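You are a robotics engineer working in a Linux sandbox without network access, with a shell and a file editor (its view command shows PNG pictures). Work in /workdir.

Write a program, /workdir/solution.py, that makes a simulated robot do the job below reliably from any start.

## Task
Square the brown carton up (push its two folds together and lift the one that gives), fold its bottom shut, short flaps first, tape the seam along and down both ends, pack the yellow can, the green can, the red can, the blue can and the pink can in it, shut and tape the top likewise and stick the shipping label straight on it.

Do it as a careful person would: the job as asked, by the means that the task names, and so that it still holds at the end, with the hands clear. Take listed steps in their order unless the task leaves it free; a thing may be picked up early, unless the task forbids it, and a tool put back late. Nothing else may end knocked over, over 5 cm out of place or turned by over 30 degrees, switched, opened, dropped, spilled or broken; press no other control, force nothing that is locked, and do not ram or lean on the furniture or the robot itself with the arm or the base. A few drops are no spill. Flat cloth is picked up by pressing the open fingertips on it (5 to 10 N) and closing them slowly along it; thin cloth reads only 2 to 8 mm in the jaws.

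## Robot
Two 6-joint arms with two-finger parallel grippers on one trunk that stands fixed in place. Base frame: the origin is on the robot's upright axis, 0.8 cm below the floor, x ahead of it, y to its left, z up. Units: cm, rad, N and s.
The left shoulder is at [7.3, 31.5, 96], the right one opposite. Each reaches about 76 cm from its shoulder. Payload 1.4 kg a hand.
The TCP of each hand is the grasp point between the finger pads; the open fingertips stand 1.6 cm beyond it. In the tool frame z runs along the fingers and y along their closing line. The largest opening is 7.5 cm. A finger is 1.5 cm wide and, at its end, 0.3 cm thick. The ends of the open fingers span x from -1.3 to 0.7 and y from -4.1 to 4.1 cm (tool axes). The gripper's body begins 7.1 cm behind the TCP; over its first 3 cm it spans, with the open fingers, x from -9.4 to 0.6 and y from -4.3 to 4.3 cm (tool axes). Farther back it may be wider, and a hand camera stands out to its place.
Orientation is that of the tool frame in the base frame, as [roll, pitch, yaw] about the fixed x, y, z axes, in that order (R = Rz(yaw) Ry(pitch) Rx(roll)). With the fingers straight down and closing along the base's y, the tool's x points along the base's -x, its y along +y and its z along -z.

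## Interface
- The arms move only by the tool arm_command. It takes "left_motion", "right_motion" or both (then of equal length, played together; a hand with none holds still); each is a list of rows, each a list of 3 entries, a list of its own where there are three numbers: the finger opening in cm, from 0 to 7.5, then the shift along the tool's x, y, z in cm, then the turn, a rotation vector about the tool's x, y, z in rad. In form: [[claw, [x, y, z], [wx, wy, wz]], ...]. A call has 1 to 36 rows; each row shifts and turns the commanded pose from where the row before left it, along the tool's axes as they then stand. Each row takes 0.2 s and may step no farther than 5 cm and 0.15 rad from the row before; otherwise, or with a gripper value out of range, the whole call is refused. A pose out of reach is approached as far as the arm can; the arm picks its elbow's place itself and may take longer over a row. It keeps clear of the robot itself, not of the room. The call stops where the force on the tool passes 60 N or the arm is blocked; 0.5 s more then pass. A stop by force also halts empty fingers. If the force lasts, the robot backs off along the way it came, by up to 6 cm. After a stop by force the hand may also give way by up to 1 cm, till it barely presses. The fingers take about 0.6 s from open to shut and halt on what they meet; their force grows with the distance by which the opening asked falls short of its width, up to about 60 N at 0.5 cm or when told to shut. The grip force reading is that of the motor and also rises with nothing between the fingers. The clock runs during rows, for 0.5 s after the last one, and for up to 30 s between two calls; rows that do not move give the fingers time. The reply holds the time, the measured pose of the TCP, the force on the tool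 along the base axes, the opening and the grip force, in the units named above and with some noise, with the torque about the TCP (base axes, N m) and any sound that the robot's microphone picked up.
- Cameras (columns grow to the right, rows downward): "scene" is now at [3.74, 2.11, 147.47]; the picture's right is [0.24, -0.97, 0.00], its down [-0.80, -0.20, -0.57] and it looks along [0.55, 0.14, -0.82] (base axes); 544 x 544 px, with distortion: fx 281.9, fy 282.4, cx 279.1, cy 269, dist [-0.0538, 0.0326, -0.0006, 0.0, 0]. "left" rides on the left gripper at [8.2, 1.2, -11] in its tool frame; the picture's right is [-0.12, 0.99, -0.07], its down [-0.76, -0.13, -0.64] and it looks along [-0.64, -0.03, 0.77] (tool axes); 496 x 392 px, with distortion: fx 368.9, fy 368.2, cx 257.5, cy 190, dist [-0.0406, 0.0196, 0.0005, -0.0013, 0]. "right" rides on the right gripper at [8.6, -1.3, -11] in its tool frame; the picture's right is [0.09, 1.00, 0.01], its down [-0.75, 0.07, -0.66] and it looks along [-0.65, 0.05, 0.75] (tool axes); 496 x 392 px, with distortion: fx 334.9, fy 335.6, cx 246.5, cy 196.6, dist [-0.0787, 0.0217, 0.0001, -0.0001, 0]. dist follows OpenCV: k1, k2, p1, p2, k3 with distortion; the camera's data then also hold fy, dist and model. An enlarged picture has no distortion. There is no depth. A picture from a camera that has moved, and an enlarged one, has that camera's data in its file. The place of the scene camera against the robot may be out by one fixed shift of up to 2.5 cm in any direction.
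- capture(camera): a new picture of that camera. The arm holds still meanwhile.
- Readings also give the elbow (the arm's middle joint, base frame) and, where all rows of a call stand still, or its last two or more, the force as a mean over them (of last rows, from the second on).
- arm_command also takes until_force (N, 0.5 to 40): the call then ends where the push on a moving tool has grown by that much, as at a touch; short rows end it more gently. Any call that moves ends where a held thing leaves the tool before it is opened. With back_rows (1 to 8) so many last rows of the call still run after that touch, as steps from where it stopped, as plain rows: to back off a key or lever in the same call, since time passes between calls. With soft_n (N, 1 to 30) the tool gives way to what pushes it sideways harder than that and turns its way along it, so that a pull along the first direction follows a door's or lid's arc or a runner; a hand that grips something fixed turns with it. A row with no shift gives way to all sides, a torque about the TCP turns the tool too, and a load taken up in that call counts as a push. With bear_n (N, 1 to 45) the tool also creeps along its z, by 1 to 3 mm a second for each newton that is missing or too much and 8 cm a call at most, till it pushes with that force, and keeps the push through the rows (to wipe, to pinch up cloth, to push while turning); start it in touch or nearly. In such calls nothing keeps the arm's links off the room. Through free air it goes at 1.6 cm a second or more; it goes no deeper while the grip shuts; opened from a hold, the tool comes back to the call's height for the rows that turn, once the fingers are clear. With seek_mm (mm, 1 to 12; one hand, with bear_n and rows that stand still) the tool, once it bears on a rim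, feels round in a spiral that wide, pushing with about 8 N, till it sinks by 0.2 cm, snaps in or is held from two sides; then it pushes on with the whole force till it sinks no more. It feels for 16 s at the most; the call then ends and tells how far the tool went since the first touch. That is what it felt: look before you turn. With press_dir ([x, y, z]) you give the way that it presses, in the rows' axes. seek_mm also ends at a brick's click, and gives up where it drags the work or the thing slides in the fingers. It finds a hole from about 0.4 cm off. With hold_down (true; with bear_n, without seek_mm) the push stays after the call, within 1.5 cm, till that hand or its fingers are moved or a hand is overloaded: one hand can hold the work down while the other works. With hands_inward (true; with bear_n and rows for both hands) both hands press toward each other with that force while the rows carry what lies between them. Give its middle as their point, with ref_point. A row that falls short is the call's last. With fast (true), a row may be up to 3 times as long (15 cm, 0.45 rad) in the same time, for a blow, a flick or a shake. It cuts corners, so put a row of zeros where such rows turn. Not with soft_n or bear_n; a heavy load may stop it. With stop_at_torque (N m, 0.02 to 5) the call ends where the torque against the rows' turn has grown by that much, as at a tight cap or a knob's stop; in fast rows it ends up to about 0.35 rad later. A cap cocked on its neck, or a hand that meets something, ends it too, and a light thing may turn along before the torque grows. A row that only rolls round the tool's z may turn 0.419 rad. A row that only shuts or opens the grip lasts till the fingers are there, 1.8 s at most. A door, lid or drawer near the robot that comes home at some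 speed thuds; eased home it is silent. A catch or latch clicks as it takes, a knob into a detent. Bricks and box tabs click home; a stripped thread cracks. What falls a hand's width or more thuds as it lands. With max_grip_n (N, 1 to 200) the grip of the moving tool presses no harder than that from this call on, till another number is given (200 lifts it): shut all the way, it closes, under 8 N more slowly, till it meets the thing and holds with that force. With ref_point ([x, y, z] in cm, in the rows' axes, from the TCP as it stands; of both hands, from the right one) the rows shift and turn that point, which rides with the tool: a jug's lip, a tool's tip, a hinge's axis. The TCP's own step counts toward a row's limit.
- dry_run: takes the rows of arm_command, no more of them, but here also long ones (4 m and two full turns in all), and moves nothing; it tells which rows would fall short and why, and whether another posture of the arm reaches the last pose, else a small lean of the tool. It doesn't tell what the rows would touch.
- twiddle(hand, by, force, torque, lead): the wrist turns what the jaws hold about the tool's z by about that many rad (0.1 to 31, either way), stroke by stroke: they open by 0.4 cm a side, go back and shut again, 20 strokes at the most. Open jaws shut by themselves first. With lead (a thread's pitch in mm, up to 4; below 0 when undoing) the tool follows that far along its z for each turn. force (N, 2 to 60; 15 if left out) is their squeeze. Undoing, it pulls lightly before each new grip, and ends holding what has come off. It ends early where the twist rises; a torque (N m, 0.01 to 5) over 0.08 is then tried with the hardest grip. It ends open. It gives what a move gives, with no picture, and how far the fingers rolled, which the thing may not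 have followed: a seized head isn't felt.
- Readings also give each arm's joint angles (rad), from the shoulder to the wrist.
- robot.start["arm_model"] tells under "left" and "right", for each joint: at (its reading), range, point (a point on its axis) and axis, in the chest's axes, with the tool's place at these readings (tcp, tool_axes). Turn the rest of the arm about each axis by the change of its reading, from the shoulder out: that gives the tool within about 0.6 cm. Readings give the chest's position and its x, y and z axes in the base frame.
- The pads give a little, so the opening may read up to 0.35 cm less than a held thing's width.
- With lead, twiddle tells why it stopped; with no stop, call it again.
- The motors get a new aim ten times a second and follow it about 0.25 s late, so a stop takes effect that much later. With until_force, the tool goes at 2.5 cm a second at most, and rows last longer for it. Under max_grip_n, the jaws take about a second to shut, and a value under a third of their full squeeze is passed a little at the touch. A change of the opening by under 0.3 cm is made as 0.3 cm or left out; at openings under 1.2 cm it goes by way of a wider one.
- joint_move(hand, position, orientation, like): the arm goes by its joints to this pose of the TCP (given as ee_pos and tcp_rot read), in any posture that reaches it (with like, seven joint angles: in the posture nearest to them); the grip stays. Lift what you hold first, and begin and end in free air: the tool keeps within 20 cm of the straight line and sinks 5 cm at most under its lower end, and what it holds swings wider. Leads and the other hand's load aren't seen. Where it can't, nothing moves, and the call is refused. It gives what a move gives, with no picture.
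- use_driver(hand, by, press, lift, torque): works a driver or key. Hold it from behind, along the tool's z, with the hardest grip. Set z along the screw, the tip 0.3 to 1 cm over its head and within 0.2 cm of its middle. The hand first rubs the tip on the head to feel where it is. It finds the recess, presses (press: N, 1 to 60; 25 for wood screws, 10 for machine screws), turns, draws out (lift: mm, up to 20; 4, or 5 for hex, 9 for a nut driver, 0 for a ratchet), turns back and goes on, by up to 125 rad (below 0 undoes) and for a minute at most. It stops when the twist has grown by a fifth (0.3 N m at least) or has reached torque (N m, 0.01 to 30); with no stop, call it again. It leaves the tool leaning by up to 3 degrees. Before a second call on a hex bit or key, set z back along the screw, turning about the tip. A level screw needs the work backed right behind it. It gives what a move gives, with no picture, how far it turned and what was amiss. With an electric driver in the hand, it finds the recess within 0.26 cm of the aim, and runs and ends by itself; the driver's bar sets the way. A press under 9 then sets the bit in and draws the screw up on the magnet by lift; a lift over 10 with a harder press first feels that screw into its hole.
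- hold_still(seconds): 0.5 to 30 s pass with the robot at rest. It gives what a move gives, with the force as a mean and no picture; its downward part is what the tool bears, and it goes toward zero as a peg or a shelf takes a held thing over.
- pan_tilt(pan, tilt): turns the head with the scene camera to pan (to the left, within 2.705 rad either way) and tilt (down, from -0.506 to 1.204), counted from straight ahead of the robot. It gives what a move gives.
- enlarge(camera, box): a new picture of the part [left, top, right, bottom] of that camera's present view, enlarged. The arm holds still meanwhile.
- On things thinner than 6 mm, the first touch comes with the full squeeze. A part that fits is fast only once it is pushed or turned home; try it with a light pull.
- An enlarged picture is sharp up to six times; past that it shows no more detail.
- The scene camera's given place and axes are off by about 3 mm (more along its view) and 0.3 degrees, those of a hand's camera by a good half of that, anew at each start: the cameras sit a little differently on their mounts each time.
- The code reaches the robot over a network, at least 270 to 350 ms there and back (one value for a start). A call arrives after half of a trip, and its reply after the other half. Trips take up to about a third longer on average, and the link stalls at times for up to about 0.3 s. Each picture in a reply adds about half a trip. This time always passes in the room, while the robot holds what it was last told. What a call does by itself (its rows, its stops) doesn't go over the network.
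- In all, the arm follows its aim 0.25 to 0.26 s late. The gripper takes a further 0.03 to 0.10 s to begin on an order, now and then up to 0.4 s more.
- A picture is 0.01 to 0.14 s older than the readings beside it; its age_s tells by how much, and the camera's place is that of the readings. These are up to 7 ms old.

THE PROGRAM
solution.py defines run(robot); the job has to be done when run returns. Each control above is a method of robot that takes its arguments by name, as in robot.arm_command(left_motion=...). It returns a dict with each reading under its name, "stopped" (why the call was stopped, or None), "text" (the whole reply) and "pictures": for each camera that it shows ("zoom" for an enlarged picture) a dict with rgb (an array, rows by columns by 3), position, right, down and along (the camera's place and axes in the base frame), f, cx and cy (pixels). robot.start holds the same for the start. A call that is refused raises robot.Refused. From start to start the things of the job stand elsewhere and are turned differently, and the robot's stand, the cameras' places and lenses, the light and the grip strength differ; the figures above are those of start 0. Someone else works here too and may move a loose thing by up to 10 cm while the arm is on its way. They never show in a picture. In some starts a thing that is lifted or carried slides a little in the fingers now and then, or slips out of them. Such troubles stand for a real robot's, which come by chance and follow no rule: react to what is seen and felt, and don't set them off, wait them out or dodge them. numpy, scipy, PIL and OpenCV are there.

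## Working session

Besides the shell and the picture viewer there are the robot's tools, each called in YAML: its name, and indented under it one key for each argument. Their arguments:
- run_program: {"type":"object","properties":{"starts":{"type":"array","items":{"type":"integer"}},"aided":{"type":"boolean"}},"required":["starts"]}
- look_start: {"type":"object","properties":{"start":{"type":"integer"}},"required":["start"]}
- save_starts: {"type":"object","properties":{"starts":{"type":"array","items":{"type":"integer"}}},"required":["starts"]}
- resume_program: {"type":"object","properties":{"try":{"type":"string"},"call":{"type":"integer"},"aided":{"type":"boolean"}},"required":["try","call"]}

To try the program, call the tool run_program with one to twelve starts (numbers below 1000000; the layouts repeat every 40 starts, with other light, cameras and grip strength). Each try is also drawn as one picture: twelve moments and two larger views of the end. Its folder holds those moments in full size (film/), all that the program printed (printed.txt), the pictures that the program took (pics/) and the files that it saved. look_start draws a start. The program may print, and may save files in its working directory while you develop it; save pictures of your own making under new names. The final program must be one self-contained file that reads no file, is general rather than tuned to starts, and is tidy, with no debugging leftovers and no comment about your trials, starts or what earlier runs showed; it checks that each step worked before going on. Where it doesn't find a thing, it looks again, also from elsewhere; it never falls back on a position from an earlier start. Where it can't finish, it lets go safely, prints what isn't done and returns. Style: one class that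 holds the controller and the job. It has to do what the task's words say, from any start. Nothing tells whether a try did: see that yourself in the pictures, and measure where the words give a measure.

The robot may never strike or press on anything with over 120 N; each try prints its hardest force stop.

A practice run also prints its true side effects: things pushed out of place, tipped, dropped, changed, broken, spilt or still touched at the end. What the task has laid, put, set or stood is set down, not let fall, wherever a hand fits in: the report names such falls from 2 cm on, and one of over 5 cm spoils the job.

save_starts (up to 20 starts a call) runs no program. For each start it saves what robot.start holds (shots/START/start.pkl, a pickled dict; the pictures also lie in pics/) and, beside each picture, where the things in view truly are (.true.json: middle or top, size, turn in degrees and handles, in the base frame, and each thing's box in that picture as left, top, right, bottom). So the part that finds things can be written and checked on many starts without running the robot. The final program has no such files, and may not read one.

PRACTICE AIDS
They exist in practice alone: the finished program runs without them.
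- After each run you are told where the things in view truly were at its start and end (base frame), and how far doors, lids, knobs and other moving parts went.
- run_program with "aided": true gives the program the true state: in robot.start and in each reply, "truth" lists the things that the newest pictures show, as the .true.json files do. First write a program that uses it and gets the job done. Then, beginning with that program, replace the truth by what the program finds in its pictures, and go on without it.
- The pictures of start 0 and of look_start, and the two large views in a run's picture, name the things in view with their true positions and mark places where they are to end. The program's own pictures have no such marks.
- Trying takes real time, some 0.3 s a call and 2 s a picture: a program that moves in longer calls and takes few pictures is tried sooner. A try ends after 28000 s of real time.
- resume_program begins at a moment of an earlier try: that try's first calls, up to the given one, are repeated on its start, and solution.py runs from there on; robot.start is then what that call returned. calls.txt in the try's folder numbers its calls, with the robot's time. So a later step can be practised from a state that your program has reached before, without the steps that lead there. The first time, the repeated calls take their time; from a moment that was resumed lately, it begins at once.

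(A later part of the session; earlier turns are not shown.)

run_program:
  starts: [253,254,255,257,258,259,260,267,268,272,274,281]
  aided: true

```text
start 253: the program ran to its end; ended at 1238 s after 555 calls; force stops 0; side effects: none; picture: runs/107_start253/film.png
truly, at the start (base frame, cm): brown carton middle [40.1, 21.6, 74.2], turned -94.0 degrees; yellow can middle [42.9, 51.7, 78.2], turned -157.0 degrees; brown carton inside top [35.2, 22.0, 81.9], turned -94.0 degrees; green can middle [41.1, 39.0, 78.2], turned 53.0 degrees; red can middle [35.0, 47.5, 78.2], turned -71.0 degrees; blue can middle [50.2, 53.8, 78.2], turned -177.0 degrees; pink can middle [53.8, 45.3, 78.2], turned 121.0 degrees; brown carton back bottom flap middle [29.7, 7.4, 75.1], turned to 0.0 degrees (shut 90.0, open 0.0); brown carton back wall middle [39.0, 6.7, 75.1], turned to 178.0 degrees (shut 90.0, open 0.0); brown carton back top flap middle [48.4, 6.0, 75.1], turned to 0.0 degrees (shut 90.0, open 0.0); brown carton front bottom flap middle [30.8, 22.3, 74.2], turned to 0.0 degrees (shut 90.0, open 0.0); brown carton left bottom flap middle [31.4, 25.3, 74.8], turned to 0.0 degrees (shut 90.0, open 0.0); brown carton left wall middle [40.3, 24.6, 74.8], turned to 2.0 degrees (shut 90.0, open 0.0); brown carton front top flap middle [49.5, 20.9, 74.2], turned to 0.0 degrees (shut 90.0, open 0.0); brown carton left top flap middle [49.3, 24.0, 74.8], turned to 0.0 degrees (shut 90.0, open 0.0)
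truly, at the end (base frame, cm): brown carton middle [39.6, -7.2, 79.7], turned 163.0 degrees; yellow can middle [46.6, -4.4, 78.9], turned 173.0 degrees; green can middle [40.6, -2.6, 78.6], turned 135.0 degrees; red can middle [33.3, -0.7, 78.9], turned -21.0 degrees; blue can middle [46.5, 3.0, 78.9], turned -167.0 degrees; pink can middle [38.6, 5.6, 78.9], turned 164.0 degrees; shipping label middle [40.6, -3.0, 85.5], turned -106.0 degrees; red tape gun middle [49.5, -31.4, 76.9], turned -102.0 degrees
truly, parts that move: brown carton back bottom flap turns from 90 (shut) to 0 (open) degrees: 0 at the start, -13.4 to 90.5 on the way, 90 at the end; brown carton back wall turns from 90 (shut) to 0 (open) degrees: 178 at the start, 45 to 178 on the way, 92.6 at the end; brown carton back top flap turns from 90 (shut) to 0 (open) degrees: 0 at the start, -13 to 90.3 on the way, 90.2 at the end; brown carton front bottom flap turns from 90 (shut) to 0 (open) degrees: 0 at the start, -14.3 to 90.5 on the way, 90 at the end; brown carton left bottom flap turns from 90 (shut) to 0 (open) degrees: 0 at the start, -1 to 161.7 on the way, 89.7 at the end; brown carton left wall turns from 90 (shut) to 0 (open) degrees: 2 at the start, 2 to 135 on the way, 87.4 at the end; brown carton front top flap turns from 90 (shut) to 0 (open) degrees: 0 at the start, -13.9 to 90.6 on the way, 90.2 at the end; brown carton left top flap turns from 90 (shut) to 0 (open) degrees: 0 at the start, -0.5 to 102.6 on the way, 89.9 at the end
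Trying again: a short flap does not go down.
The carton is packed, taped and labelled.

start 254: the program ran to its end; ended at 818 s after 417 calls; force stops 0; side effects: none; picture: runs/107_start254/film.png
truly, at the start (base frame, cm): brown carton middle [49.0, 7.0, 75.0], turned -85.0 degrees; yellow can middle [49.8, 36.6, 79.2], turned 68.0 degrees; brown carton inside top [44.1, 6.6, 82.7], turned -85.0 degrees; green can middle [34.9, 44.8, 79.2], turned -22.0 degrees; red can middle [54.7, 22.9, 79.2], turned -141.0 degrees; blue can middle [22.3, 40.4, 79.2], turned -94.0 degrees; pink can middle [31.1, 25.6, 79.2], turned 150.0 degrees; shipping label middle [50.2, -36.9, 82.3], turned -90.0 degrees; red tape gun middle [33.2, -34.5, 77.7], turned -94.0 degrees; label feeder middle [52.8, -36.9, 78.6], turned -90.0 degrees; brown carton right bottom flap middle [41.6, -11.7, 75.3], turned to -0.0 degrees (shut 90.0, open 0.0); brown carton back bottom flap middle [40.9, -8.7, 75.9], turned to 0.0 degrees (shut 90.0, open 0.0); brown carton right wall middle [50.5, -11.0, 75.3], turned to 2.0 degrees (shut 90.0, open 0.0); brown carton back wall middle [50.3, -8.0, 75.9], turned to 178.0 degrees (shut 90.0, open 0.0); brown carton left bottom flap middle [39.8, 9.2, 75.6], turned to 0.0 degrees (shut 90.0, open 0.0); brown carton back top flap middle [59.6, -7.2, 75.9], turned to 0.0 degrees (shut 90.0, open 0.0)
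truly, at the end (base frame, cm): brown carton middle [33.6, 1.0, 80.6], turned 162.0 degrees; yellow can middle [40.2, 3.6, 79.9], turned -59.0 degrees; green can middle [34.0, 5.0, 79.5], turned 54.0 degrees; red can middle [23.6, 35.2, 77.7], turned 120.0 degrees; blue can middle [22.2, 40.9, 79.2], turned -92.0 degrees; pink can middle [26.2, 53.4, 79.2], turned 169.0 degrees; shipping label middle [50.2, -36.9, 82.3], turned -90.0 degrees; red tape gun middle [32.9, -34.2, 77.7], turned -94.0 degrees; label feeder middle [52.8, -36.9, 78.6], turned -90.0 degrees; brown carton back top flap middle [37.8, 15.9, 89.9], turned to -0.7 degrees (shut 90.0, open 0.0); brown carton right top flap middle [25.6, 11.8, 89.6], turned to 0.9 degrees (shut 90.0, open 0.0); brown carton back wall middle [37.8, 15.8, 80.6], turned to 92.6 degrees (shut 90.0, open 0.0)
truly, parts that move: brown carton right bottom flap turns from 90 (shut) to 0 (open) degrees: -0 at the start, -6.7 to 161.5 on the way, 90 at the end; brown carton back bottom flap turns from 90 (shut) to 0 (open) degrees: 0 at the start, -13.8 to 90.5 on the way, 90.3 at the end; brown carton right wall turns from 90 (shut) to 0 (open) degrees: 2 at the start, 2 to 135 on the way, 87.4 at the end; brown carton back wall turns from 90 (shut) to 0 (open) degrees: 178 at the start, 45 to 178 on the way, 92.6 at the end; brown carton left bottom flap turns from 90 (shut) to 0 (open) degrees: 0 at the start, -0.8 to 161.4 on the way, 90 at the end; brown carton back top flap turns from 90 (shut) to 0 (open) degrees: 0 at the start, -1 to 1.6 on the way, -0.7 at the end; brown carton front bottom flap turns from 90 (shut) to 0 (open) degrees: 0 at the start, -11.8 to 90.5 on the way, 90.3 at the end; brown carton left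 wall turns from 90 (shut) to 0 (open) degrees: 2 at the start, 2 to 135 on the way, 87.4 at the end
Trying again: the red can slipped out of the hand.
Trying again: the fold does not give.
Trying again: the red can slipped out of the hand.
Trying again: there is no free spot for the red can.
Trying again: there is no free spot for the red can.
Stopped: there is no free spot for the red can. Not done: packing the cans, folding the top shut, taping the top, putting the tape gun back, sticking the label on.

start 255: the program ran to its end; ended at 1216 s after 549 calls; force stops 0; side effects: none; picture: runs/107_start255/film.png
truly, at the start (base frame, cm): brown carton middle [40.0, -1.0, 74.8], turned -80.0 degrees; yellow can middle [64.1, 26.9, 78.9], turned 140.0 degrees; brown carton inside top [35.1, -1.9, 82.5], turned -80.0 degrees; green can middle [34.7, 19.1, 78.9], turned 94.0 degrees; red can middle [68.6, 0.0, 78.9], turned -40.0 degrees; blue can middle [55.4, 17.2, 78.9], turned -127.0 degrees; pink can middle [64.1, 14.2, 78.9], turned 118.0 degrees; brown carton back bottom flap middle [33.4, -17.4, 75.7], turned to 0.0 degrees (shut 90.0, open 0.0); brown carton front bottom flap middle [30.7, -2.7, 74.8], turned to 0.0 degrees (shut 90.0, open 0.0); brown carton back wall middle [42.7, -15.7, 75.7], turned to 178.0 degrees (shut 90.0, open 0.0); brown carton left bottom flap middle [30.6, 0.4, 75.5], turned to 0.0 degrees (shut 90.0, open 0.0); brown carton left wall middle [39.4, 2.0, 75.5], turned to 2.0 degrees (shut 90.0, open 0.0); brown carton back top flap middle [51.9, -14.0, 75.7], turned to 0.0 degrees (shut 90.0, open 0.0); brown carton front top flap middle [49.2, 0.7, 74.8], turned to 0.0 degrees (shut 90.0, open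 0.0); brown carton left top flap middle [48.3, 3.6, 75.5], turned to 0.0 degrees (shut 90.0, open 0.0); red tape gun middle [51.9, -41.2, 77.5], turned -66.0 degrees
truly, at the end (base frame, cm): brown carton middle [40.0, -7.1, 80.4], turned 167.0 degrees; yellow can middle [46.5, -3.8, 79.6], turned 132.0 degrees; green can middle [40.1, -2.8, 79.2], turned 175.0 degrees; red can middle [33.7, -1.8, 79.6], turned -93.0 degrees; pink can middle [37.5, 4.4, 79.6], turned -36.0 degrees; shipping label middle [40.7, -2.5, 86.1], turned -102.0 degrees; red tape gun middle [51.6, -41.2, 77.5], turned -68.0 degrees
truly, parts that move: brown carton back bottom flap turns from 90 (shut) to 0 (open) degrees: 0 at the start, -13.6 to 90.4 on the way, 90 at the end; brown carton front bottom flap turns from 90 (shut) to 0 (open) degrees: 0 at the start, -12.3 to 90.4 on the way, 90 at the end; brown carton back wall turns from 90 (shut) to 0 (open) degrees: 178 at the start, 45 to 178 on the way, 92.6 at the end; brown carton left bottom flap turns from 90 (shut) to 0 (open) degrees: 0 at the start, -0.6 to 161.6 on the way, 89.7 at the end; brown carton left wall turns from 90 (shut) to 0 (open) degrees: 2 at the start, 2 to 135 on the way, 87.4 at the end; brown carton back top flap turns from 90 (shut) to 0 (open) degrees: 0 at the start, -12.4 to 90.3 on the way, 90.2 at the end; brown carton front top flap turns from 90 (shut) to 0 (open) degrees: 0 at the start, -13.8 to 90.6 on the way, 90.2 at the end; brown carton left top flap turns from 90 (shut) to 0 (open) degrees: 0 at the start, -0.5 to 101.8 on the way, 89.9 at the end
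The carton is packed, taped and labelled.

start 257: the program ran to its end; ended at 699 s after 354 calls; force stops 0; side effects: order pils was dropped, not set down; yellow can was let fall 7 cm into its place; picture: runs/107_start257/film.png
truly, at the start (base frame, cm): brown carton middle [41.4, 14.9, 73.7], turned -66.0 degrees; yellow can middle [30.0, 31.1, 78.3], turned 98.0 degrees; brown carton inside top [36.8, 13.0, 81.4], turned -66.0 degrees; green can middle [62.9, 29.4, 78.3], turned 171.0 degrees; red can middle [47.0, 51.2, 78.3], turned 102.0 degrees; blue can middle [37.6, 34.3, 78.3], turned -157.0 degrees; pink can middle [64.2, 17.7, 78.3], turned -7.0 degrees; brown carton back bottom flap middle [38.8, -2.5, 74.6], turned to 0.0 degrees (shut 90.0, open 0.0); brown carton front bottom flap middle [32.8, 11.2, 73.7], turned to 0.0 degrees (shut 90.0, open 0.0); brown carton left bottom flap middle [31.9, 14.1, 74.4], turned to 0.0 degrees (shut 90.0, open 0.0); brown carton back wall middle [47.4, 1.2, 74.6], turned to 178.0 degrees (shut 90.0, open 0.0); brown carton left wall middle [40.2, 17.7, 74.4], turned to 2.0 degrees (shut 90.0, open 0.0); brown carton left top flap middle [48.4, 21.3, 74.4], turned to 0.0 degrees (shut 90.0, open 0.0); brown carton back top flap middle [56.0, 5.0, 74.6], turned to 0.0 degrees (shut 90.0, open 0.0); brown carton front top flap middle [50.0, 18.7, 73.7], turned to 0.0 degrees (shut 90.0, open 0.0)
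truly, at the end (base frame, cm): brown carton middle [36.0, 1.7, 79.3], turned 162.0 degrees; yellow can middle [35.0, 40.6, 76.3], turned 144.0 degrees; brown carton inside top [38.4, 9.0, 74.3], turned 162.0 degrees; green can middle [62.9, 29.4, 78.3], turned 171.0 degrees; red can middle [47.0, 51.2, 78.3], turned 102.0 degrees; blue can middle [39.8, 37.9, 78.3], turned 161.0 degrees; pink can middle [64.2, 17.7, 78.3], turned -7.0 degrees; shipping label middle [65.8, -20.0, 81.1], turned -125.0 degrees; red tape gun middle [41.9, -34.6, 76.5], turned -89.0 degrees; brown carton back top flap middle [40.1, 16.5, 88.7], turned to -0.2 degrees (shut 90.0, open 0.0); brown carton right top flap middle [27.9, 12.3, 88.3], turned to 1.2 degrees (shut 90.0, open 0.0); brown carton back wall middle [40.1, 16.5, 79.3], turned to 92.6 degrees (shut 90.0, open 0.0)
truly, parts that move: brown carton back bottom flap turns from 90 (shut) to 0 (open) degrees: 0 at the start, -12.3 to 90.5 on the way, 90.4 at the end; brown carton front bottom flap turns from 90 (shut) to 0 (open) degrees: 0 at the start, -13.8 to 90.5 on the way, 90.4 at the end; brown carton left bottom flap turns from 90 (shut) to 0 (open) degrees: 0 at the start, -0.3 to 161.2 on the way, 94 at the end; brown carton back wall turns from 90 (shut) to 0 (open) degrees: 178 at the start, 45 to 178 on the way, 92.6 at the end; brown carton left wall turns from 90 (shut) to 0 (open) degrees: 2 at the start, 2 to 135 on the way, 87.4 at the end; brown carton left top flap turns from 90 (shut) to 0 (open) degrees: 0 at the start, -1 to 0 on the way, -1 at the end; brown carton back top flap turns from 90 (shut) to 0 (open) degrees: 0 at the start, -0.8 to 0.9 on the way, -0.2 at the end; brown carton front top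 flap turns from 90 (shut) to 0 (open) degrees: 0 at the start, -2.8 to 1.8 on the way, 1.4 at the end
Trying again: the yellow can slipped out of the hand.
Trying again: the yellow can slipped out of the hand.
Trying again: there is no free spot for the yellow can.
Stopped: there is no free spot for the yellow can. Not done: packing the cans, folding the top shut, taping the top, putting the tape gun back, sticking the label on.

start 258: the program ran to its end; ended at 697 s after 342 calls; force stops 0; side effects: order pils was dropped, not set down; yellow can was let fall 15 cm into its place; picture: runs/107_start258/film.png
truly, at the start (base frame, cm): brown carton middle [42.5, 0.7, 73.6], turned -96.0 degrees; yellow can middle [58.5, 15.8, 77.7], turned 12.0 degrees; brown carton inside top [37.6, 1.2, 81.3], turned -96.0 degrees; green can middle [29.7, 30.5, 77.7], turned 168.0 degrees; red can middle [50.8, 28.5, 77.7], turned -164.0 degrees; blue can middle [43.2, 36.8, 77.7], turned 90.0 degrees; pink can middle [58.2, 24.2, 77.7], turned -165.0 degrees; brown carton back bottom flap middle [31.6, -13.2, 74.5], turned to 0.0 degrees (shut 90.0, open 0.0); brown carton front bottom flap middle [33.2, 1.7, 73.6], turned to 0.0 degrees (shut 90.0, open 0.0); brown carton left bottom flap middle [33.9, 4.6, 74.3], turned to 0.0 degrees (shut 90.0, open 0.0); brown carton back wall middle [41.0, -14.2, 74.5], turned to 178.0 degrees (shut 90.0, open 0.0); brown carton left wall middle [42.8, 3.7, 74.3], turned to 2.0 degrees (shut 90.0, open 0.0); brown carton back top flap middle [50.3, -15.2, 74.5], turned to 0.0 degrees (shut 90.0, open 0.0); brown carton front top flap middle [51.9, -0.3, 73.6], turned to 0.0 degrees (shut 90.0, open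 0.0); brown carton left top flap middle [51.8, 2.8, 74.3], turned to 0.0 degrees (shut 90.0, open 0.0); red tape gun middle [33.6, -42.0, 76.3], turned -100.0 degrees
truly, at the end (base frame, cm): brown carton middle [36.6, 1.3, 79.2], turned 162.0 degrees; brown carton inside top [39.0, 8.6, 74.2], turned 162.0 degrees; green can middle [29.7, 30.5, 77.7], turned 168.0 degrees; red can middle [52.9, 37.4, 77.7], turned 136.0 degrees; blue can middle [43.2, 36.8, 77.7], turned 90.0 degrees; pink can middle [58.2, 24.2, 77.7], turned -165.0 degrees; shipping label middle [49.7, -45.8, 80.9], turned -96.0 degrees; red tape gun middle [32.8, -42.1, 76.3], turned -100.0 degrees; label feeder middle [52.3, -46.1, 77.2], turned -96.0 degrees; brown carton back top flap middle [40.8, 16.1, 88.6], turned to -0.0 degrees (shut 90.0, open 0.0); brown carton right top flap middle [28.6, 12.0, 88.2], turned to 1.0 degrees (shut 90.0, open 0.0)
truly, parts that move: brown carton back bottom flap turns from 90 (shut) to 0 (open) degrees: 0 at the start, -12.8 to 90.4 on the way, 90.3 at the end; brown carton front bottom flap turns from 90 (shut) to 0 (open) degrees: 0 at the start, -12.8 to 90.4 on the way, 90.3 at the end; brown carton left bottom flap turns from 90 (shut) to 0 (open) degrees: 0 at the start, 0 to 160.5 on the way, 90.2 at the end; brown carton back wall turns from 90 (shut) to 0 (open) degrees: 178 at the start, 45 to 178 on the way, 92.6 at the end; brown carton left wall turns from 90 (shut) to 0 (open) degrees: 2 at the start, 2 to 135 on the way, 87.4 at the end; brown carton back top flap turns from 90 (shut) to 0 (open) degrees: 0 at the start, -1.4 to 0.3 on the way, -0 at the end; brown carton front top flap turns from 90 (shut) to 0 (open) degrees: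 0 at the start, -0.3 to 1 on the way, 0.3 at the end; brown carton left top flap turns from 90 (shut) to 0 (open) degrees: 0 at the start, -1.2 to 0 on the way, -1.2 at the end
Trying again: the yellow can slipped out of the hand.
Stopped: the yellow can is not to be seen. Not done: packing the cans, folding the top shut, taping the top, putting the tape gun back, sticking the label on.

start 259: the program ran to its end; ended at 1060 s after 500 calls; force stops 0; side effects: none; picture: runs/107_start259/film.png
truly, at the start (base frame, cm): brown carton middle [45.9, 1.6, 74.5], turned -95.0 degrees; yellow can middle [52.4, 33.9, 78.7], turned 72.0 degrees; brown carton inside top [41.0, 2.0, 82.1], turned -95.0 degrees; green can middle [39.0, 21.6, 78.7], turned -72.0 degrees; red can middle [26.9, 20.3, 78.7], turned 88.0 degrees; blue can middle [26.4, 32.4, 78.7], turned 17.0 degrees; pink can middle [41.0, 28.8, 78.7], turned -141.0 degrees; shipping label middle [45.3, -37.5, 81.8], turned -120.0 degrees; red tape gun middle [24.7, -37.5, 77.2], turned -88.0 degrees; label feeder middle [47.6, -38.8, 78.0], turned -120.0 degrees; brown carton left bottom flap middle [37.3, 5.4, 75.1], turned to 0.0 degrees (shut 90.0, open 0.0); brown carton front bottom flap middle [36.6, 2.5, 74.5], turned to 0.0 degrees (shut 90.0, open 0.0); brown carton left wall middle [46.2, 4.6, 75.1], turned to 2.0 degrees (shut 90.0, open 0.0); brown carton right bottom flap middle [35.3, -15.5, 74.7], turned to -0.0 degrees (shut 90.0, open 0.0); brown carton back bottom flap middle [35.2, -12.5, 75.4], turned to 0.0 degrees (shut 90.0, open 0.0); brown carton right wall middle [44.2, -16.4, 74.7], turned to 2.0 degrees (shut 90.0, open 0.0)
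truly, at the end (base frame, cm): brown carton middle [40.4, -7.6, 80.0], turned 168.0 degrees; yellow can middle [46.9, -4.7, 79.4], turned -56.0 degrees; green can middle [40.2, -3.8, 79.0], turned -2.0 degrees; red can middle [33.3, -2.4, 79.4], turned -35.0 degrees; blue can middle [46.0, 2.8, 79.4], turned -94.0 degrees; pink can middle [38.1, 4.4, 79.4], turned -13.0 degrees; shipping label middle [45.3, -37.5, 81.8], turned -120.0 degrees; red tape gun middle [22.2, -35.1, 77.2], turned -84.0 degrees; label feeder middle [47.6, -38.8, 78.0], turned -120.0 degrees
truly, parts that move: brown carton left bottom flap turns from 90 (shut) to 0 (open) degrees: 0 at the start, -0.3 to 162.2 on the way, 89.7 at the end; brown carton front bottom flap turns from 90 (shut) to 0 (open) degrees: 0 at the start, -14.5 to 90.5 on the way, 90 at the end; brown carton left wall turns from 90 (shut) to 0 (open) degrees: 2 at the start, 2 to 135 on the way, 87.4 at the end; brown carton right bottom flap turns from 90 (shut) to 0 (open) degrees: -0 at the start, -7 to 160.7 on the way, 89.7 at the end; brown carton back bottom flap turns from 90 (shut) to 0 (open) degrees: 0 at the start, -12 to 90.5 on the way, 90 at the end; brown carton right wall turns from 90 (shut) to 0 (open) degrees: 2 at the start, 2 to 135 on the way, 87.4 at the end; brown carton back wall turns from 90 (shut) to 0 (open) degrees: 178 at the start, 45 to 178 on the way, 92.6 at the end; brown carton back top flap turns from 90 (shut) to 0 (open) degrees: 0 at the start, -12.5 to 90.3 on the way, 48.3 at the end
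Trying again: the tape gun slipped out of the hand.
Trying again: a move failed: out of reach.
Stopped: a move failed: out of reach. Not done: taping the top, putting the tape gun back, sticking the label on.

start 260: the program ran to its end; ended at 1298 s after 566 calls; force stops 0; side effects: none; picture: runs/107_start260/film.png
truly, at the start (base frame, cm): yellow can middle [39.2, 29.4, 77.6], turned -142.0 degrees; brown carton inside top [36.1, 4.5, 81.3], turned -60.0 degrees; green can middle [46.0, 33.7, 77.6], turned -54.0 degrees; red can middle [45.3, 47.6, 77.6], turned 66.0 degrees; blue can middle [53.3, 30.0, 77.6], turned 95.0 degrees; pink can middle [70.2, 34.2, 77.6], turned -11.0 degrees; shipping label middle [52.2, -25.0, 81.0], turned -68.0 degrees; red tape gun middle [38.0, -34.6, 76.3], turned -88.0 degrees; label feeder middle [54.6, -24.0, 77.2], turned -68.0 degrees; brown carton right bottom flap middle [41.7, -13.1, 73.9], turned to -0.0 degrees (shut 90.0, open 0.0); brown carton back bottom flap middle [39.8, -10.7, 74.5], turned to 0.0 degrees (shut 90.0, open 0.0); brown carton back wall middle [47.9, -6.0, 74.5], turned to 178.0 degrees (shut 90.0, open 0.0)
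truly, at the end (base frame, cm): brown carton middle [39.8, -7.4, 79.2], turned 168.0 degrees; yellow can middle [45.9, -3.3, 78.3], turned -80.0 degrees; green can middle [39.9, -3.1, 78.1], turned 143.0 degrees; red can middle [32.9, -1.8, 78.3], turned -136.0 degrees; pink can middle [37.2, 5.4, 78.3], turned 68.0 degrees; shipping label middle [40.2, -2.6, 84.9], turned -101.0 degrees; red tape gun middle [37.7, -35.9, 76.3], turned -88.0 degrees
truly, parts that move: brown carton right bottom flap turns from 90 (shut) to 0 (open) degrees: -0 at the start, -6.2 to 160.3 on the way, 89.7 at the end; brown carton back bottom flap turns from 90 (shut) to 0 (open) degrees: 0 at the start, -13.1 to 90.4 on the way, 90 at the end; brown carton back wall turns from 90 (shut) to 0 (open) degrees: 178 at the start, 45 to 178 on the way, 92.6 at the end; brown carton left top flap turns from 90 (shut) to 0 (open) degrees: 0 at the start, -0.5 to 103.6 on the way, 89.9 at the end; brown carton left wall turns from 90 (shut) to 0 (open) degrees: 2 at the start, 2 to 135 on the way, 87.4 at the end; brown carton front top flap turns from 90 (shut) to 0 (open) degrees: 0 at the start, -13.5 to 90.7 on the way, 90.3 at the end; brown carton left bottom flap turns from 90 (shut) to 0 (open) degrees: 0 at the start, -0.4 to 161.5 on the way, 89.7 at the end; brown carton front bottom flap turns from 90 (shut) to 0 (open) degrees: 0 at the start, -12.6 to 90.4 on the way, 90 at the end
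The carton is packed, taped and labelled.

start 267: the program ran to its end; ended at 1248 s after 572 calls; force stops 0; side effects: none; picture: runs/107_start267/film.png
truly, at the start (base frame, cm): brown carton middle [46.6, -6.9, 74.2], turned -67.0 degrees; yellow can middle [36.9, 13.2, 78.8], turned -40.0 degrees; brown carton inside top [42.0, -8.9, 81.9], turned -67.0 degrees; green can middle [35.2, 26.0, 78.8], turned -24.0 degrees; red can middle [54.0, 25.0, 78.8], turned -5.0 degrees; blue can middle [66.6, 4.2, 78.8], turned 120.0 degrees; pink can middle [69.4, -7.7, 78.8], turned -137.0 degrees; shipping label middle [57.8, -38.7, 81.5], turned -127.0 degrees; brown carton left bottom flap middle [37.1, -7.7, 74.9], turned to 0.0 degrees (shut 90.0, open 0.0); brown carton front bottom flap middle [37.9, -10.7, 74.2], turned to 0.0 degrees (shut 90.0, open 0.0); brown carton left wall middle [45.4, -4.2, 74.9], turned to 2.0 degrees (shut 90.0, open 0.0); brown carton back bottom flap middle [43.9, -24.4, 75.1], turned to 0.0 degrees (shut 90.0, open 0.0); brown carton back wall middle [52.5, -20.7, 75.1], turned to 178.0 degrees (shut 90.0, open 0.0); brown carton left top flap middle [53.6, -0.6, 74.9], turned to 0.0 degrees (shut 90.0, open 0.0); brown carton front top flap middle [55.2, -3.2, 74.2], turned to 0.0 degrees (shut 90.0, open 0.0); brown carton back top flap middle [61.1, -17.0, 75.1], turned to 0.0 degrees (shut 90.0, open 0.0)
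truly, at the end (base frame, cm): brown carton middle [40.4, -7.6, 79.8], turned 166.0 degrees; yellow can middle [46.7, -4.4, 79.5], turned 59.0 degrees; green can middle [40.6, -3.4, 79.1], turned 59.0 degrees; red can middle [33.9, -1.6, 79.5], turned 14.0 degrees; pink can middle [37.6, 4.7, 79.5], turned -41.0 degrees; shipping label middle [40.8, -2.8, 85.6], turned -102.0 degrees; red tape gun middle [41.0, -43.1, 76.9], turned -68.0 degrees; label feeder middle [59.9, -40.3, 77.8], turned -127.0 degrees
truly, parts that move: brown carton left bottom flap turns from 90 (shut) to 0 (open) degrees: 0 at the start, -0.8 to 161.4 on the way, 89.7 at the end; brown carton front bottom flap turns from 90 (shut) to 0 (open) degrees: 0 at the start, -12.3 to 90.4 on the way, 90 at the end; brown carton left wall turns from 90 (shut) to 0 (open) degrees: 2 at the start, 2 to 135 on the way, 87.4 at the end; brown carton back bottom flap turns from 90 (shut) to 0 (open) degrees: 0 at the start, -13.4 to 90.4 on the way, 90 at the end; brown carton back wall turns from 90 (shut) to 0 (open) degrees: 178 at the start, 45 to 178 on the way, 92.6 at the end; brown carton left top flap turns from 90 (shut) to 0 (open) degrees: 0 at the start, -0.7 to 93.6 on the way, 89.9 at the end; brown carton front top flap turns from 90 (shut) to 0 (open) degrees: 0 at the start, -12.8 to 90.3 on the way, 90.2 at the end; brown carton back top flap turns from 90 (shut) to 0 (open) degrees: 0 at the start, -13.2 to 90.3 on the way, 90.2 at the end
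The carton is packed, taped and labelled.

start 268: the program ran to its end; ended at 1254 s after 557 calls; force stops 0; side effects: none; picture: runs/107_start268/film.png
truly, at the start (base frame, cm): brown carton middle [48.3, -7.0, 73.3], turned -96.0 degrees; yellow can middle [56.3, 20.6, 77.6], turned 149.0 degrees; brown carton inside top [43.4, -6.5, 80.9], turned -96.0 degrees; green can middle [42.2, 32.6, 77.6], turned -127.0 degrees; red can middle [63.7, 13.4, 77.6], turned -14.0 degrees; blue can middle [67.1, -2.8, 77.6], turned -79.0 degrees; pink can middle [36.5, 23.3, 77.6], turned -97.0 degrees; shipping label middle [55.8, -53.5, 80.6], turned -96.0 degrees; red tape gun middle [39.5, -48.6, 76.0], turned -92.0 degrees; brown carton left bottom flap middle [39.7, -3.1, 73.9], turned to 0.0 degrees (shut 90.0, open 0.0); brown carton front bottom flap middle [39.0, -6.1, 73.3], turned to 0.0 degrees (shut 90.0, open 0.0); brown carton left wall middle [48.6, -4.0, 73.9], turned to 2.0 degrees (shut 90.0, open 0.0); brown carton right bottom flap middle [37.6, -24.0, 73.5], turned to -0.0 degrees (shut 90.0, open 0.0); brown carton back bottom flap middle [37.5, -21.0, 74.2], turned to 0.0 degrees (shut 90.0, open 0.0); brown carton right wall middle [46.6, -25.0, 73.5], turned to 2.0 degrees (shut 90.0, open 0.0); label feeder middle [58.4, -53.7, 76.8], turned -96.0 degrees
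truly, at the end (base frame, cm): brown carton middle [41.3, -7.8, 78.8], turned 165.0 degrees; yellow can middle [47.7, -4.0, 78.3], turned 103.0 degrees; green can middle [41.7, -2.7, 77.9], turned -39.0 degrees; red can middle [34.6, -1.1, 78.3], turned 154.0 degrees; blue can middle [47.3, 3.3, 78.3], turned -12.0 degrees; pink can middle [39.6, 5.0, 78.3], turned -111.0 degrees; shipping label middle [42.5, -3.5, 84.6], turned -103.0 degrees; red tape gun middle [39.0, -48.7, 76.0], turned -92.0 degrees; label feeder middle [58.4, -53.8, 76.8], turned -96.0 degrees
truly, parts that move: brown carton left bottom flap turns from 90 (shut) to 0 (open) degrees: 0 at the start, -0.5 to 162 on the way, 89.7 at the end; brown carton front bottom flap turns from 90 (shut) to 0 (open) degrees: 0 at the start, -12.2 to 90.5 on the way, 90 at the end; brown carton left wall turns from 90 (shut) to 0 (open) degrees: 2 at the start, 2 to 135 on the way, 87.4 at the end; brown carton right bottom flap turns from 90 (shut) to 0 (open) degrees: -0 at the start, -6.7 to 160.6 on the way, 89.7 at the end; brown carton back bottom flap turns from 90 (shut) to 0 (open) degrees: 0 at the start, -13.1 to 90.5 on the way, 90 at the end; brown carton right wall turns from 90 (shut) to 0 (open) degrees: 2 at the start, 2 to 135 on the way, 87.4 at the end; brown carton back wall turns from 90 (shut) to 0 (open) degrees: 178 at the start, 45 to 178 on the way, 92.6 at the end; brown carton left top flap turns from 90 (shut) to 0 (open) degrees: 0 at the start, -1.2 to 97.8 on the way, 89.9 at the end
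The carton is packed, taped and labelled.

start 272: the program ran to its end; ended at 1354 s after 622 calls; force stops 0; side effects: none; picture: runs/107_start272/film.png
truly, at the start (base frame, cm): brown carton middle [47.3, 3.2, 74.1], turned -87.0 degrees; yellow can middle [58.7, 30.3, 78.5], turned 176.0 degrees; brown carton inside top [42.3, 3.0, 81.7], turned -87.0 degrees; green can middle [46.2, 35.5, 78.5], turned 113.0 degrees; red can middle [23.7, 23.0, 78.5], turned -61.0 degrees; blue can middle [37.2, 25.8, 78.5], turned 25.0 degrees; pink can middle [29.3, 32.5, 78.5], turned -78.0 degrees; shipping label middle [55.8, -42.4, 81.4], turned -62.0 degrees; red tape gun middle [27.1, -35.8, 76.8], turned -102.0 degrees; brown carton right bottom flap middle [39.1, -15.2, 74.3], turned to -0.0 degrees (shut 90.0, open 0.0); label feeder middle [58.1, -41.2, 77.6], turned -62.0 degrees; brown carton back bottom flap middle [38.6, -12.2, 75.0], turned to 0.0 degrees (shut 90.0, open 0.0); brown carton back wall middle [48.0, -11.8, 75.0], turned to 178.0 degrees (shut 90.0, open 0.0)
truly, at the end (base frame, cm): brown carton middle [45.5, -4.8, 79.6], turned -171.0 degrees; yellow can middle [50.4, 0.3, 79.2], turned 167.0 degrees; green can middle [44.1, -1.0, 78.8], turned -123.0 degrees; red can middle [37.0, -1.9, 79.2], turned -124.0 degrees; blue can middle [46.8, 7.0, 79.2], turned -77.0 degrees; pink can middle [39.1, 6.3, 79.2], turned -169.0 degrees; shipping label middle [44.1, -1.1, 85.4], turned -81.0 degrees; red tape gun middle [25.5, -37.0, 76.8], turned -103.0 degrees; label feeder middle [58.1, -41.2, 77.6], turned -62.0 degrees
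truly, parts that move: brown carton right bottom flap turns from 90 (shut) to 0 (open) degrees: -0 at the start, -6 to 160.6 on the way, 89.7 at the end; brown carton back bottom flap turns from 90 (shut) to 0 (open) degrees: 0 at the start, -13.6 to 90.4 on the way, 90 at the end; brown carton back wall turns from 90 (shut) to 0 (open) degrees: 178 at the start, 45 to 178 on the way, 92.6 at the end; brown carton left bottom flap turns from 90 (shut) to 0 (open) degrees: 0 at the start, -0.6 to 161.1 on the way, 89.7 at the end; brown carton front bottom flap turns from 90 (shut) to 0 (open) degrees: 0 at the start, -13.1 to 90.4 on the way, 90 at the end; brown carton left wall turns from 90 (shut) to 0 (open) degrees: 2 at the start, 2 to 135 on the way, 87.4 at the end; brown carton left top flap turns from 90 (shut) to 0 (open) degrees: 0 at the start, -0.7 to 96.7 on the way, 90 at the end; brown carton front top flap turns from 90 (shut) to 0 (open) degrees: 0 at the start, -14.1 to 90.3 on the way, 90.3 at the end
Trying again: the flat carton does not slide.
Trying again: the flat carton does not slide.
The carton is packed, taped and labelled.

start 274: the program ran to its end; ended at 1251 s after 574 calls; force stops 0; side effects: none; picture: runs/107_start274/film.png
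truly, at the start (base frame, cm): brown carton middle [49.6, 2.7, 74.3], turned -101.0 degrees; yellow can middle [38.7, 26.2, 78.8], turned 59.0 degrees; brown carton inside top [44.8, 3.6, 82.0], turned -101.0 degrees; green can middle [32.5, 11.0, 78.8], turned 117.0 degrees; red can middle [53.4, 22.3, 78.8], turned 38.0 degrees; blue can middle [67.9, 29.1, 78.8], turned 6.0 degrees; pink can middle [54.2, 36.7, 78.8], turned -136.0 degrees; brown carton back bottom flap middle [37.6, -10.3, 75.2], turned to 0.0 degrees (shut 90.0, open 0.0); brown carton front bottom flap middle [40.4, 4.5, 74.3], turned to 0.0 degrees (shut 90.0, open 0.0); brown carton left bottom flap middle [41.4, 7.4, 74.9], turned to 0.0 degrees (shut 90.0, open 0.0); brown carton back wall middle [46.8, -12.0, 75.2], turned to 178.0 degrees (shut 90.0, open 0.0); brown carton left wall middle [50.2, 5.7, 74.9], turned to 2.0 degrees (shut 90.0, open 0.0); brown carton back top flap middle [56.1, -13.8, 75.2], turned to 0.0 degrees (shut 90.0, open 0.0); red tape gun middle [31.6, -36.8, 77.0], turned -67.0 degrees; brown carton front top flap middle [58.9, 1.0, 74.3], turned to 0.0 degrees (shut 90.0, open 0.0); brown carton left top flap middle [59.0, 4.0, 74.9], turned to 0.0 degrees (shut 90.0, open 0.0)
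truly, at the end (base frame, cm): brown carton middle [45.4, -3.7, 79.8], turned -160.0 degrees; yellow can middle [49.2, 2.2, 79.5], turned 111.0 degrees; green can middle [43.3, -0.4, 79.2], turned 31.0 degrees; red can middle [36.8, -2.7, 79.5], turned -118.0 degrees; blue can middle [44.3, 8.5, 79.5], turned -144.0 degrees; pink can middle [36.7, 6.1, 79.5], turned -127.0 degrees; shipping label middle [43.0, 0.4, 85.6], turned -72.0 degrees; red tape gun middle [31.8, -38.3, 77.0], turned -65.0 degrees; label feeder middle [60.5, -44.2, 77.9], turned -76.0 degrees
truly, parts that move: brown carton back bottom flap turns from 90 (shut) to 0 (open) degrees: 0 at the start, -11.6 to 90.5 on the way, 90 at the end; brown carton front bottom flap turns from 90 (shut) to 0 (open) degrees: 0 at the start, -14.4 to 90.5 on the way, 90 at the end; brown carton left bottom flap turns from 90 (shut) to 0 (open) degrees: 0 at the start, 0 to 161.4 on the way, 89.7 at the end; brown carton back wall turns from 90 (shut) to 0 (open) degrees: 178 at the start, 45 to 178 on the way, 92.6 at the end; brown carton left wall turns from 90 (shut) to 0 (open) degrees: 2 at the start, 2 to 135 on the way, 87.4 at the end; brown carton back top flap turns from 90 (shut) to 0 (open) degrees: 0 at the start, -12.4 to 90.3 on the way, 90.2 at the end; brown carton front top flap turns from 90 (shut) to 0 (open) degrees: 0 at the start, -13.5 to 90.4 on the way, 90.2 at the end; brown carton left top flap turns from 90 (shut) to 0 (open) degrees: 0 at the start, -1.1 to 94.6 on the way, 89.9 at the end
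The carton is packed, taped and labelled.

start 281: the program ran to its end; ended at 1256 s after 557 calls; force stops 0; side effects: none; picture: runs/107_start281/film.png
truly, at the start (base frame, cm): yellow can middle [44.6, 42.1, 78.8], turned 11.0 degrees; brown carton inside top [31.3, 4.0, 82.2], turned -75.0 degrees; green can middle [54.4, 36.8, 78.8], turned 45.0 degrees; red can middle [36.0, 34.3, 78.8], turned -176.0 degrees; blue can middle [57.5, 14.4, 78.8], turned 140.0 degrees; pink can middle [21.4, 27.7, 78.8], turned -117.0 degrees; shipping label middle [55.8, -27.5, 81.9], turned -105.0 degrees; red tape gun middle [34.7, -33.9, 77.3], turned -69.0 degrees; brown carton right bottom flap middle [32.0, -14.4, 74.8], turned to -0.0 degrees (shut 90.0, open 0.0); brown carton back bottom flap middle [30.9, -11.6, 75.5], turned to 0.0 degrees (shut 90.0, open 0.0); label feeder middle [58.3, -28.1, 78.1], turned -105.0 degrees; brown carton right wall middle [40.7, -12.1, 74.8], turned to 2.0 degrees (shut 90.0, open 0.0); brown carton back wall middle [39.9, -9.2, 75.5], turned to 178.0 degrees (shut 90.0, open 0.0); brown carton back top flap middle [49.0, -6.7, 75.5], turned to 0.0 degrees (shut 90.0, open 0.0)
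truly, at the end (base frame, cm): brown carton middle [39.7, -7.2, 80.1], turned 165.0 degrees; yellow can middle [46.4, -4.7, 79.5], turned -143.0 degrees; green can middle [40.2, -3.2, 79.1], turned -160.0 degrees; red can middle [33.8, -1.6, 79.5], turned 30.0 degrees; blue can middle [45.9, 3.2, 79.5], turned 154.0 degrees; pink can middle [38.4, 4.7, 79.5], turned 119.0 degrees; shipping label middle [40.4, -2.8, 85.9], turned -105.0 degrees; red tape gun middle [33.9, -34.3, 77.3], turned -68.0 degrees
truly, parts that move: brown carton right bottom flap turns from 90 (shut) to 0 (open) degrees: -0 at the start, -6.7 to 161 on the way, 89.7 at the end; brown carton back bottom flap turns from 90 (shut) to 0 (open) degrees: 0 at the start, -14.9 to 90.5 on the way, 90 at the end; brown carton right wall turns from 90 (shut) to 0 (open) degrees: 2 at the start, 2 to 135 on the way, 87.4 at the end; brown carton back wall turns from 90 (shut) to 0 (open) degrees: 178 at the start, 45 to 178 on the way, 92.6 at the end; brown carton back top flap turns from 90 (shut) to 0 (open) degrees: 0 at the start, -12.2 to 90.3 on the way, 90.2 at the end; brown carton front top flap turns from 90 (shut) to 0 (open) degrees: 0 at the start, -13.2 to 90.3 on the way, 90.2 at the end; brown carton left top flap turns from 90 (shut) to 0 (open) degrees: 0 at the start, -0.1 to 98.6 on the way, 89.9 at the end; brown carton left wall turns from 90 (shut) to 0 (open) degrees: 2 at the start, 2 to 135 on the way, 87.4 at the end
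The carton is packed, taped and labelled.
```

```bash
cd /workdir && ls && wc -l src/*
```

```text
core.py
exp
lib0.py
pics
runs
shots
solution.py
src
src_bak_101
start0
tools
x
   196 src/00_head.py
   248 src/10_motion.py
   173 src/20_calib.py
   240 src/30_eyes.py
   162 src/40_cans.py
   183 src/50_square.py
   253 src/55_fold.py
   164 src/60_tape.py
    90 src/70_label.py
   120 src/90_run.py
    35 src/constants.py
    62 src/dev.py
    82 src/helpers.py
     5 src/init.py
   102 src/shapes.py
  2115 total
```

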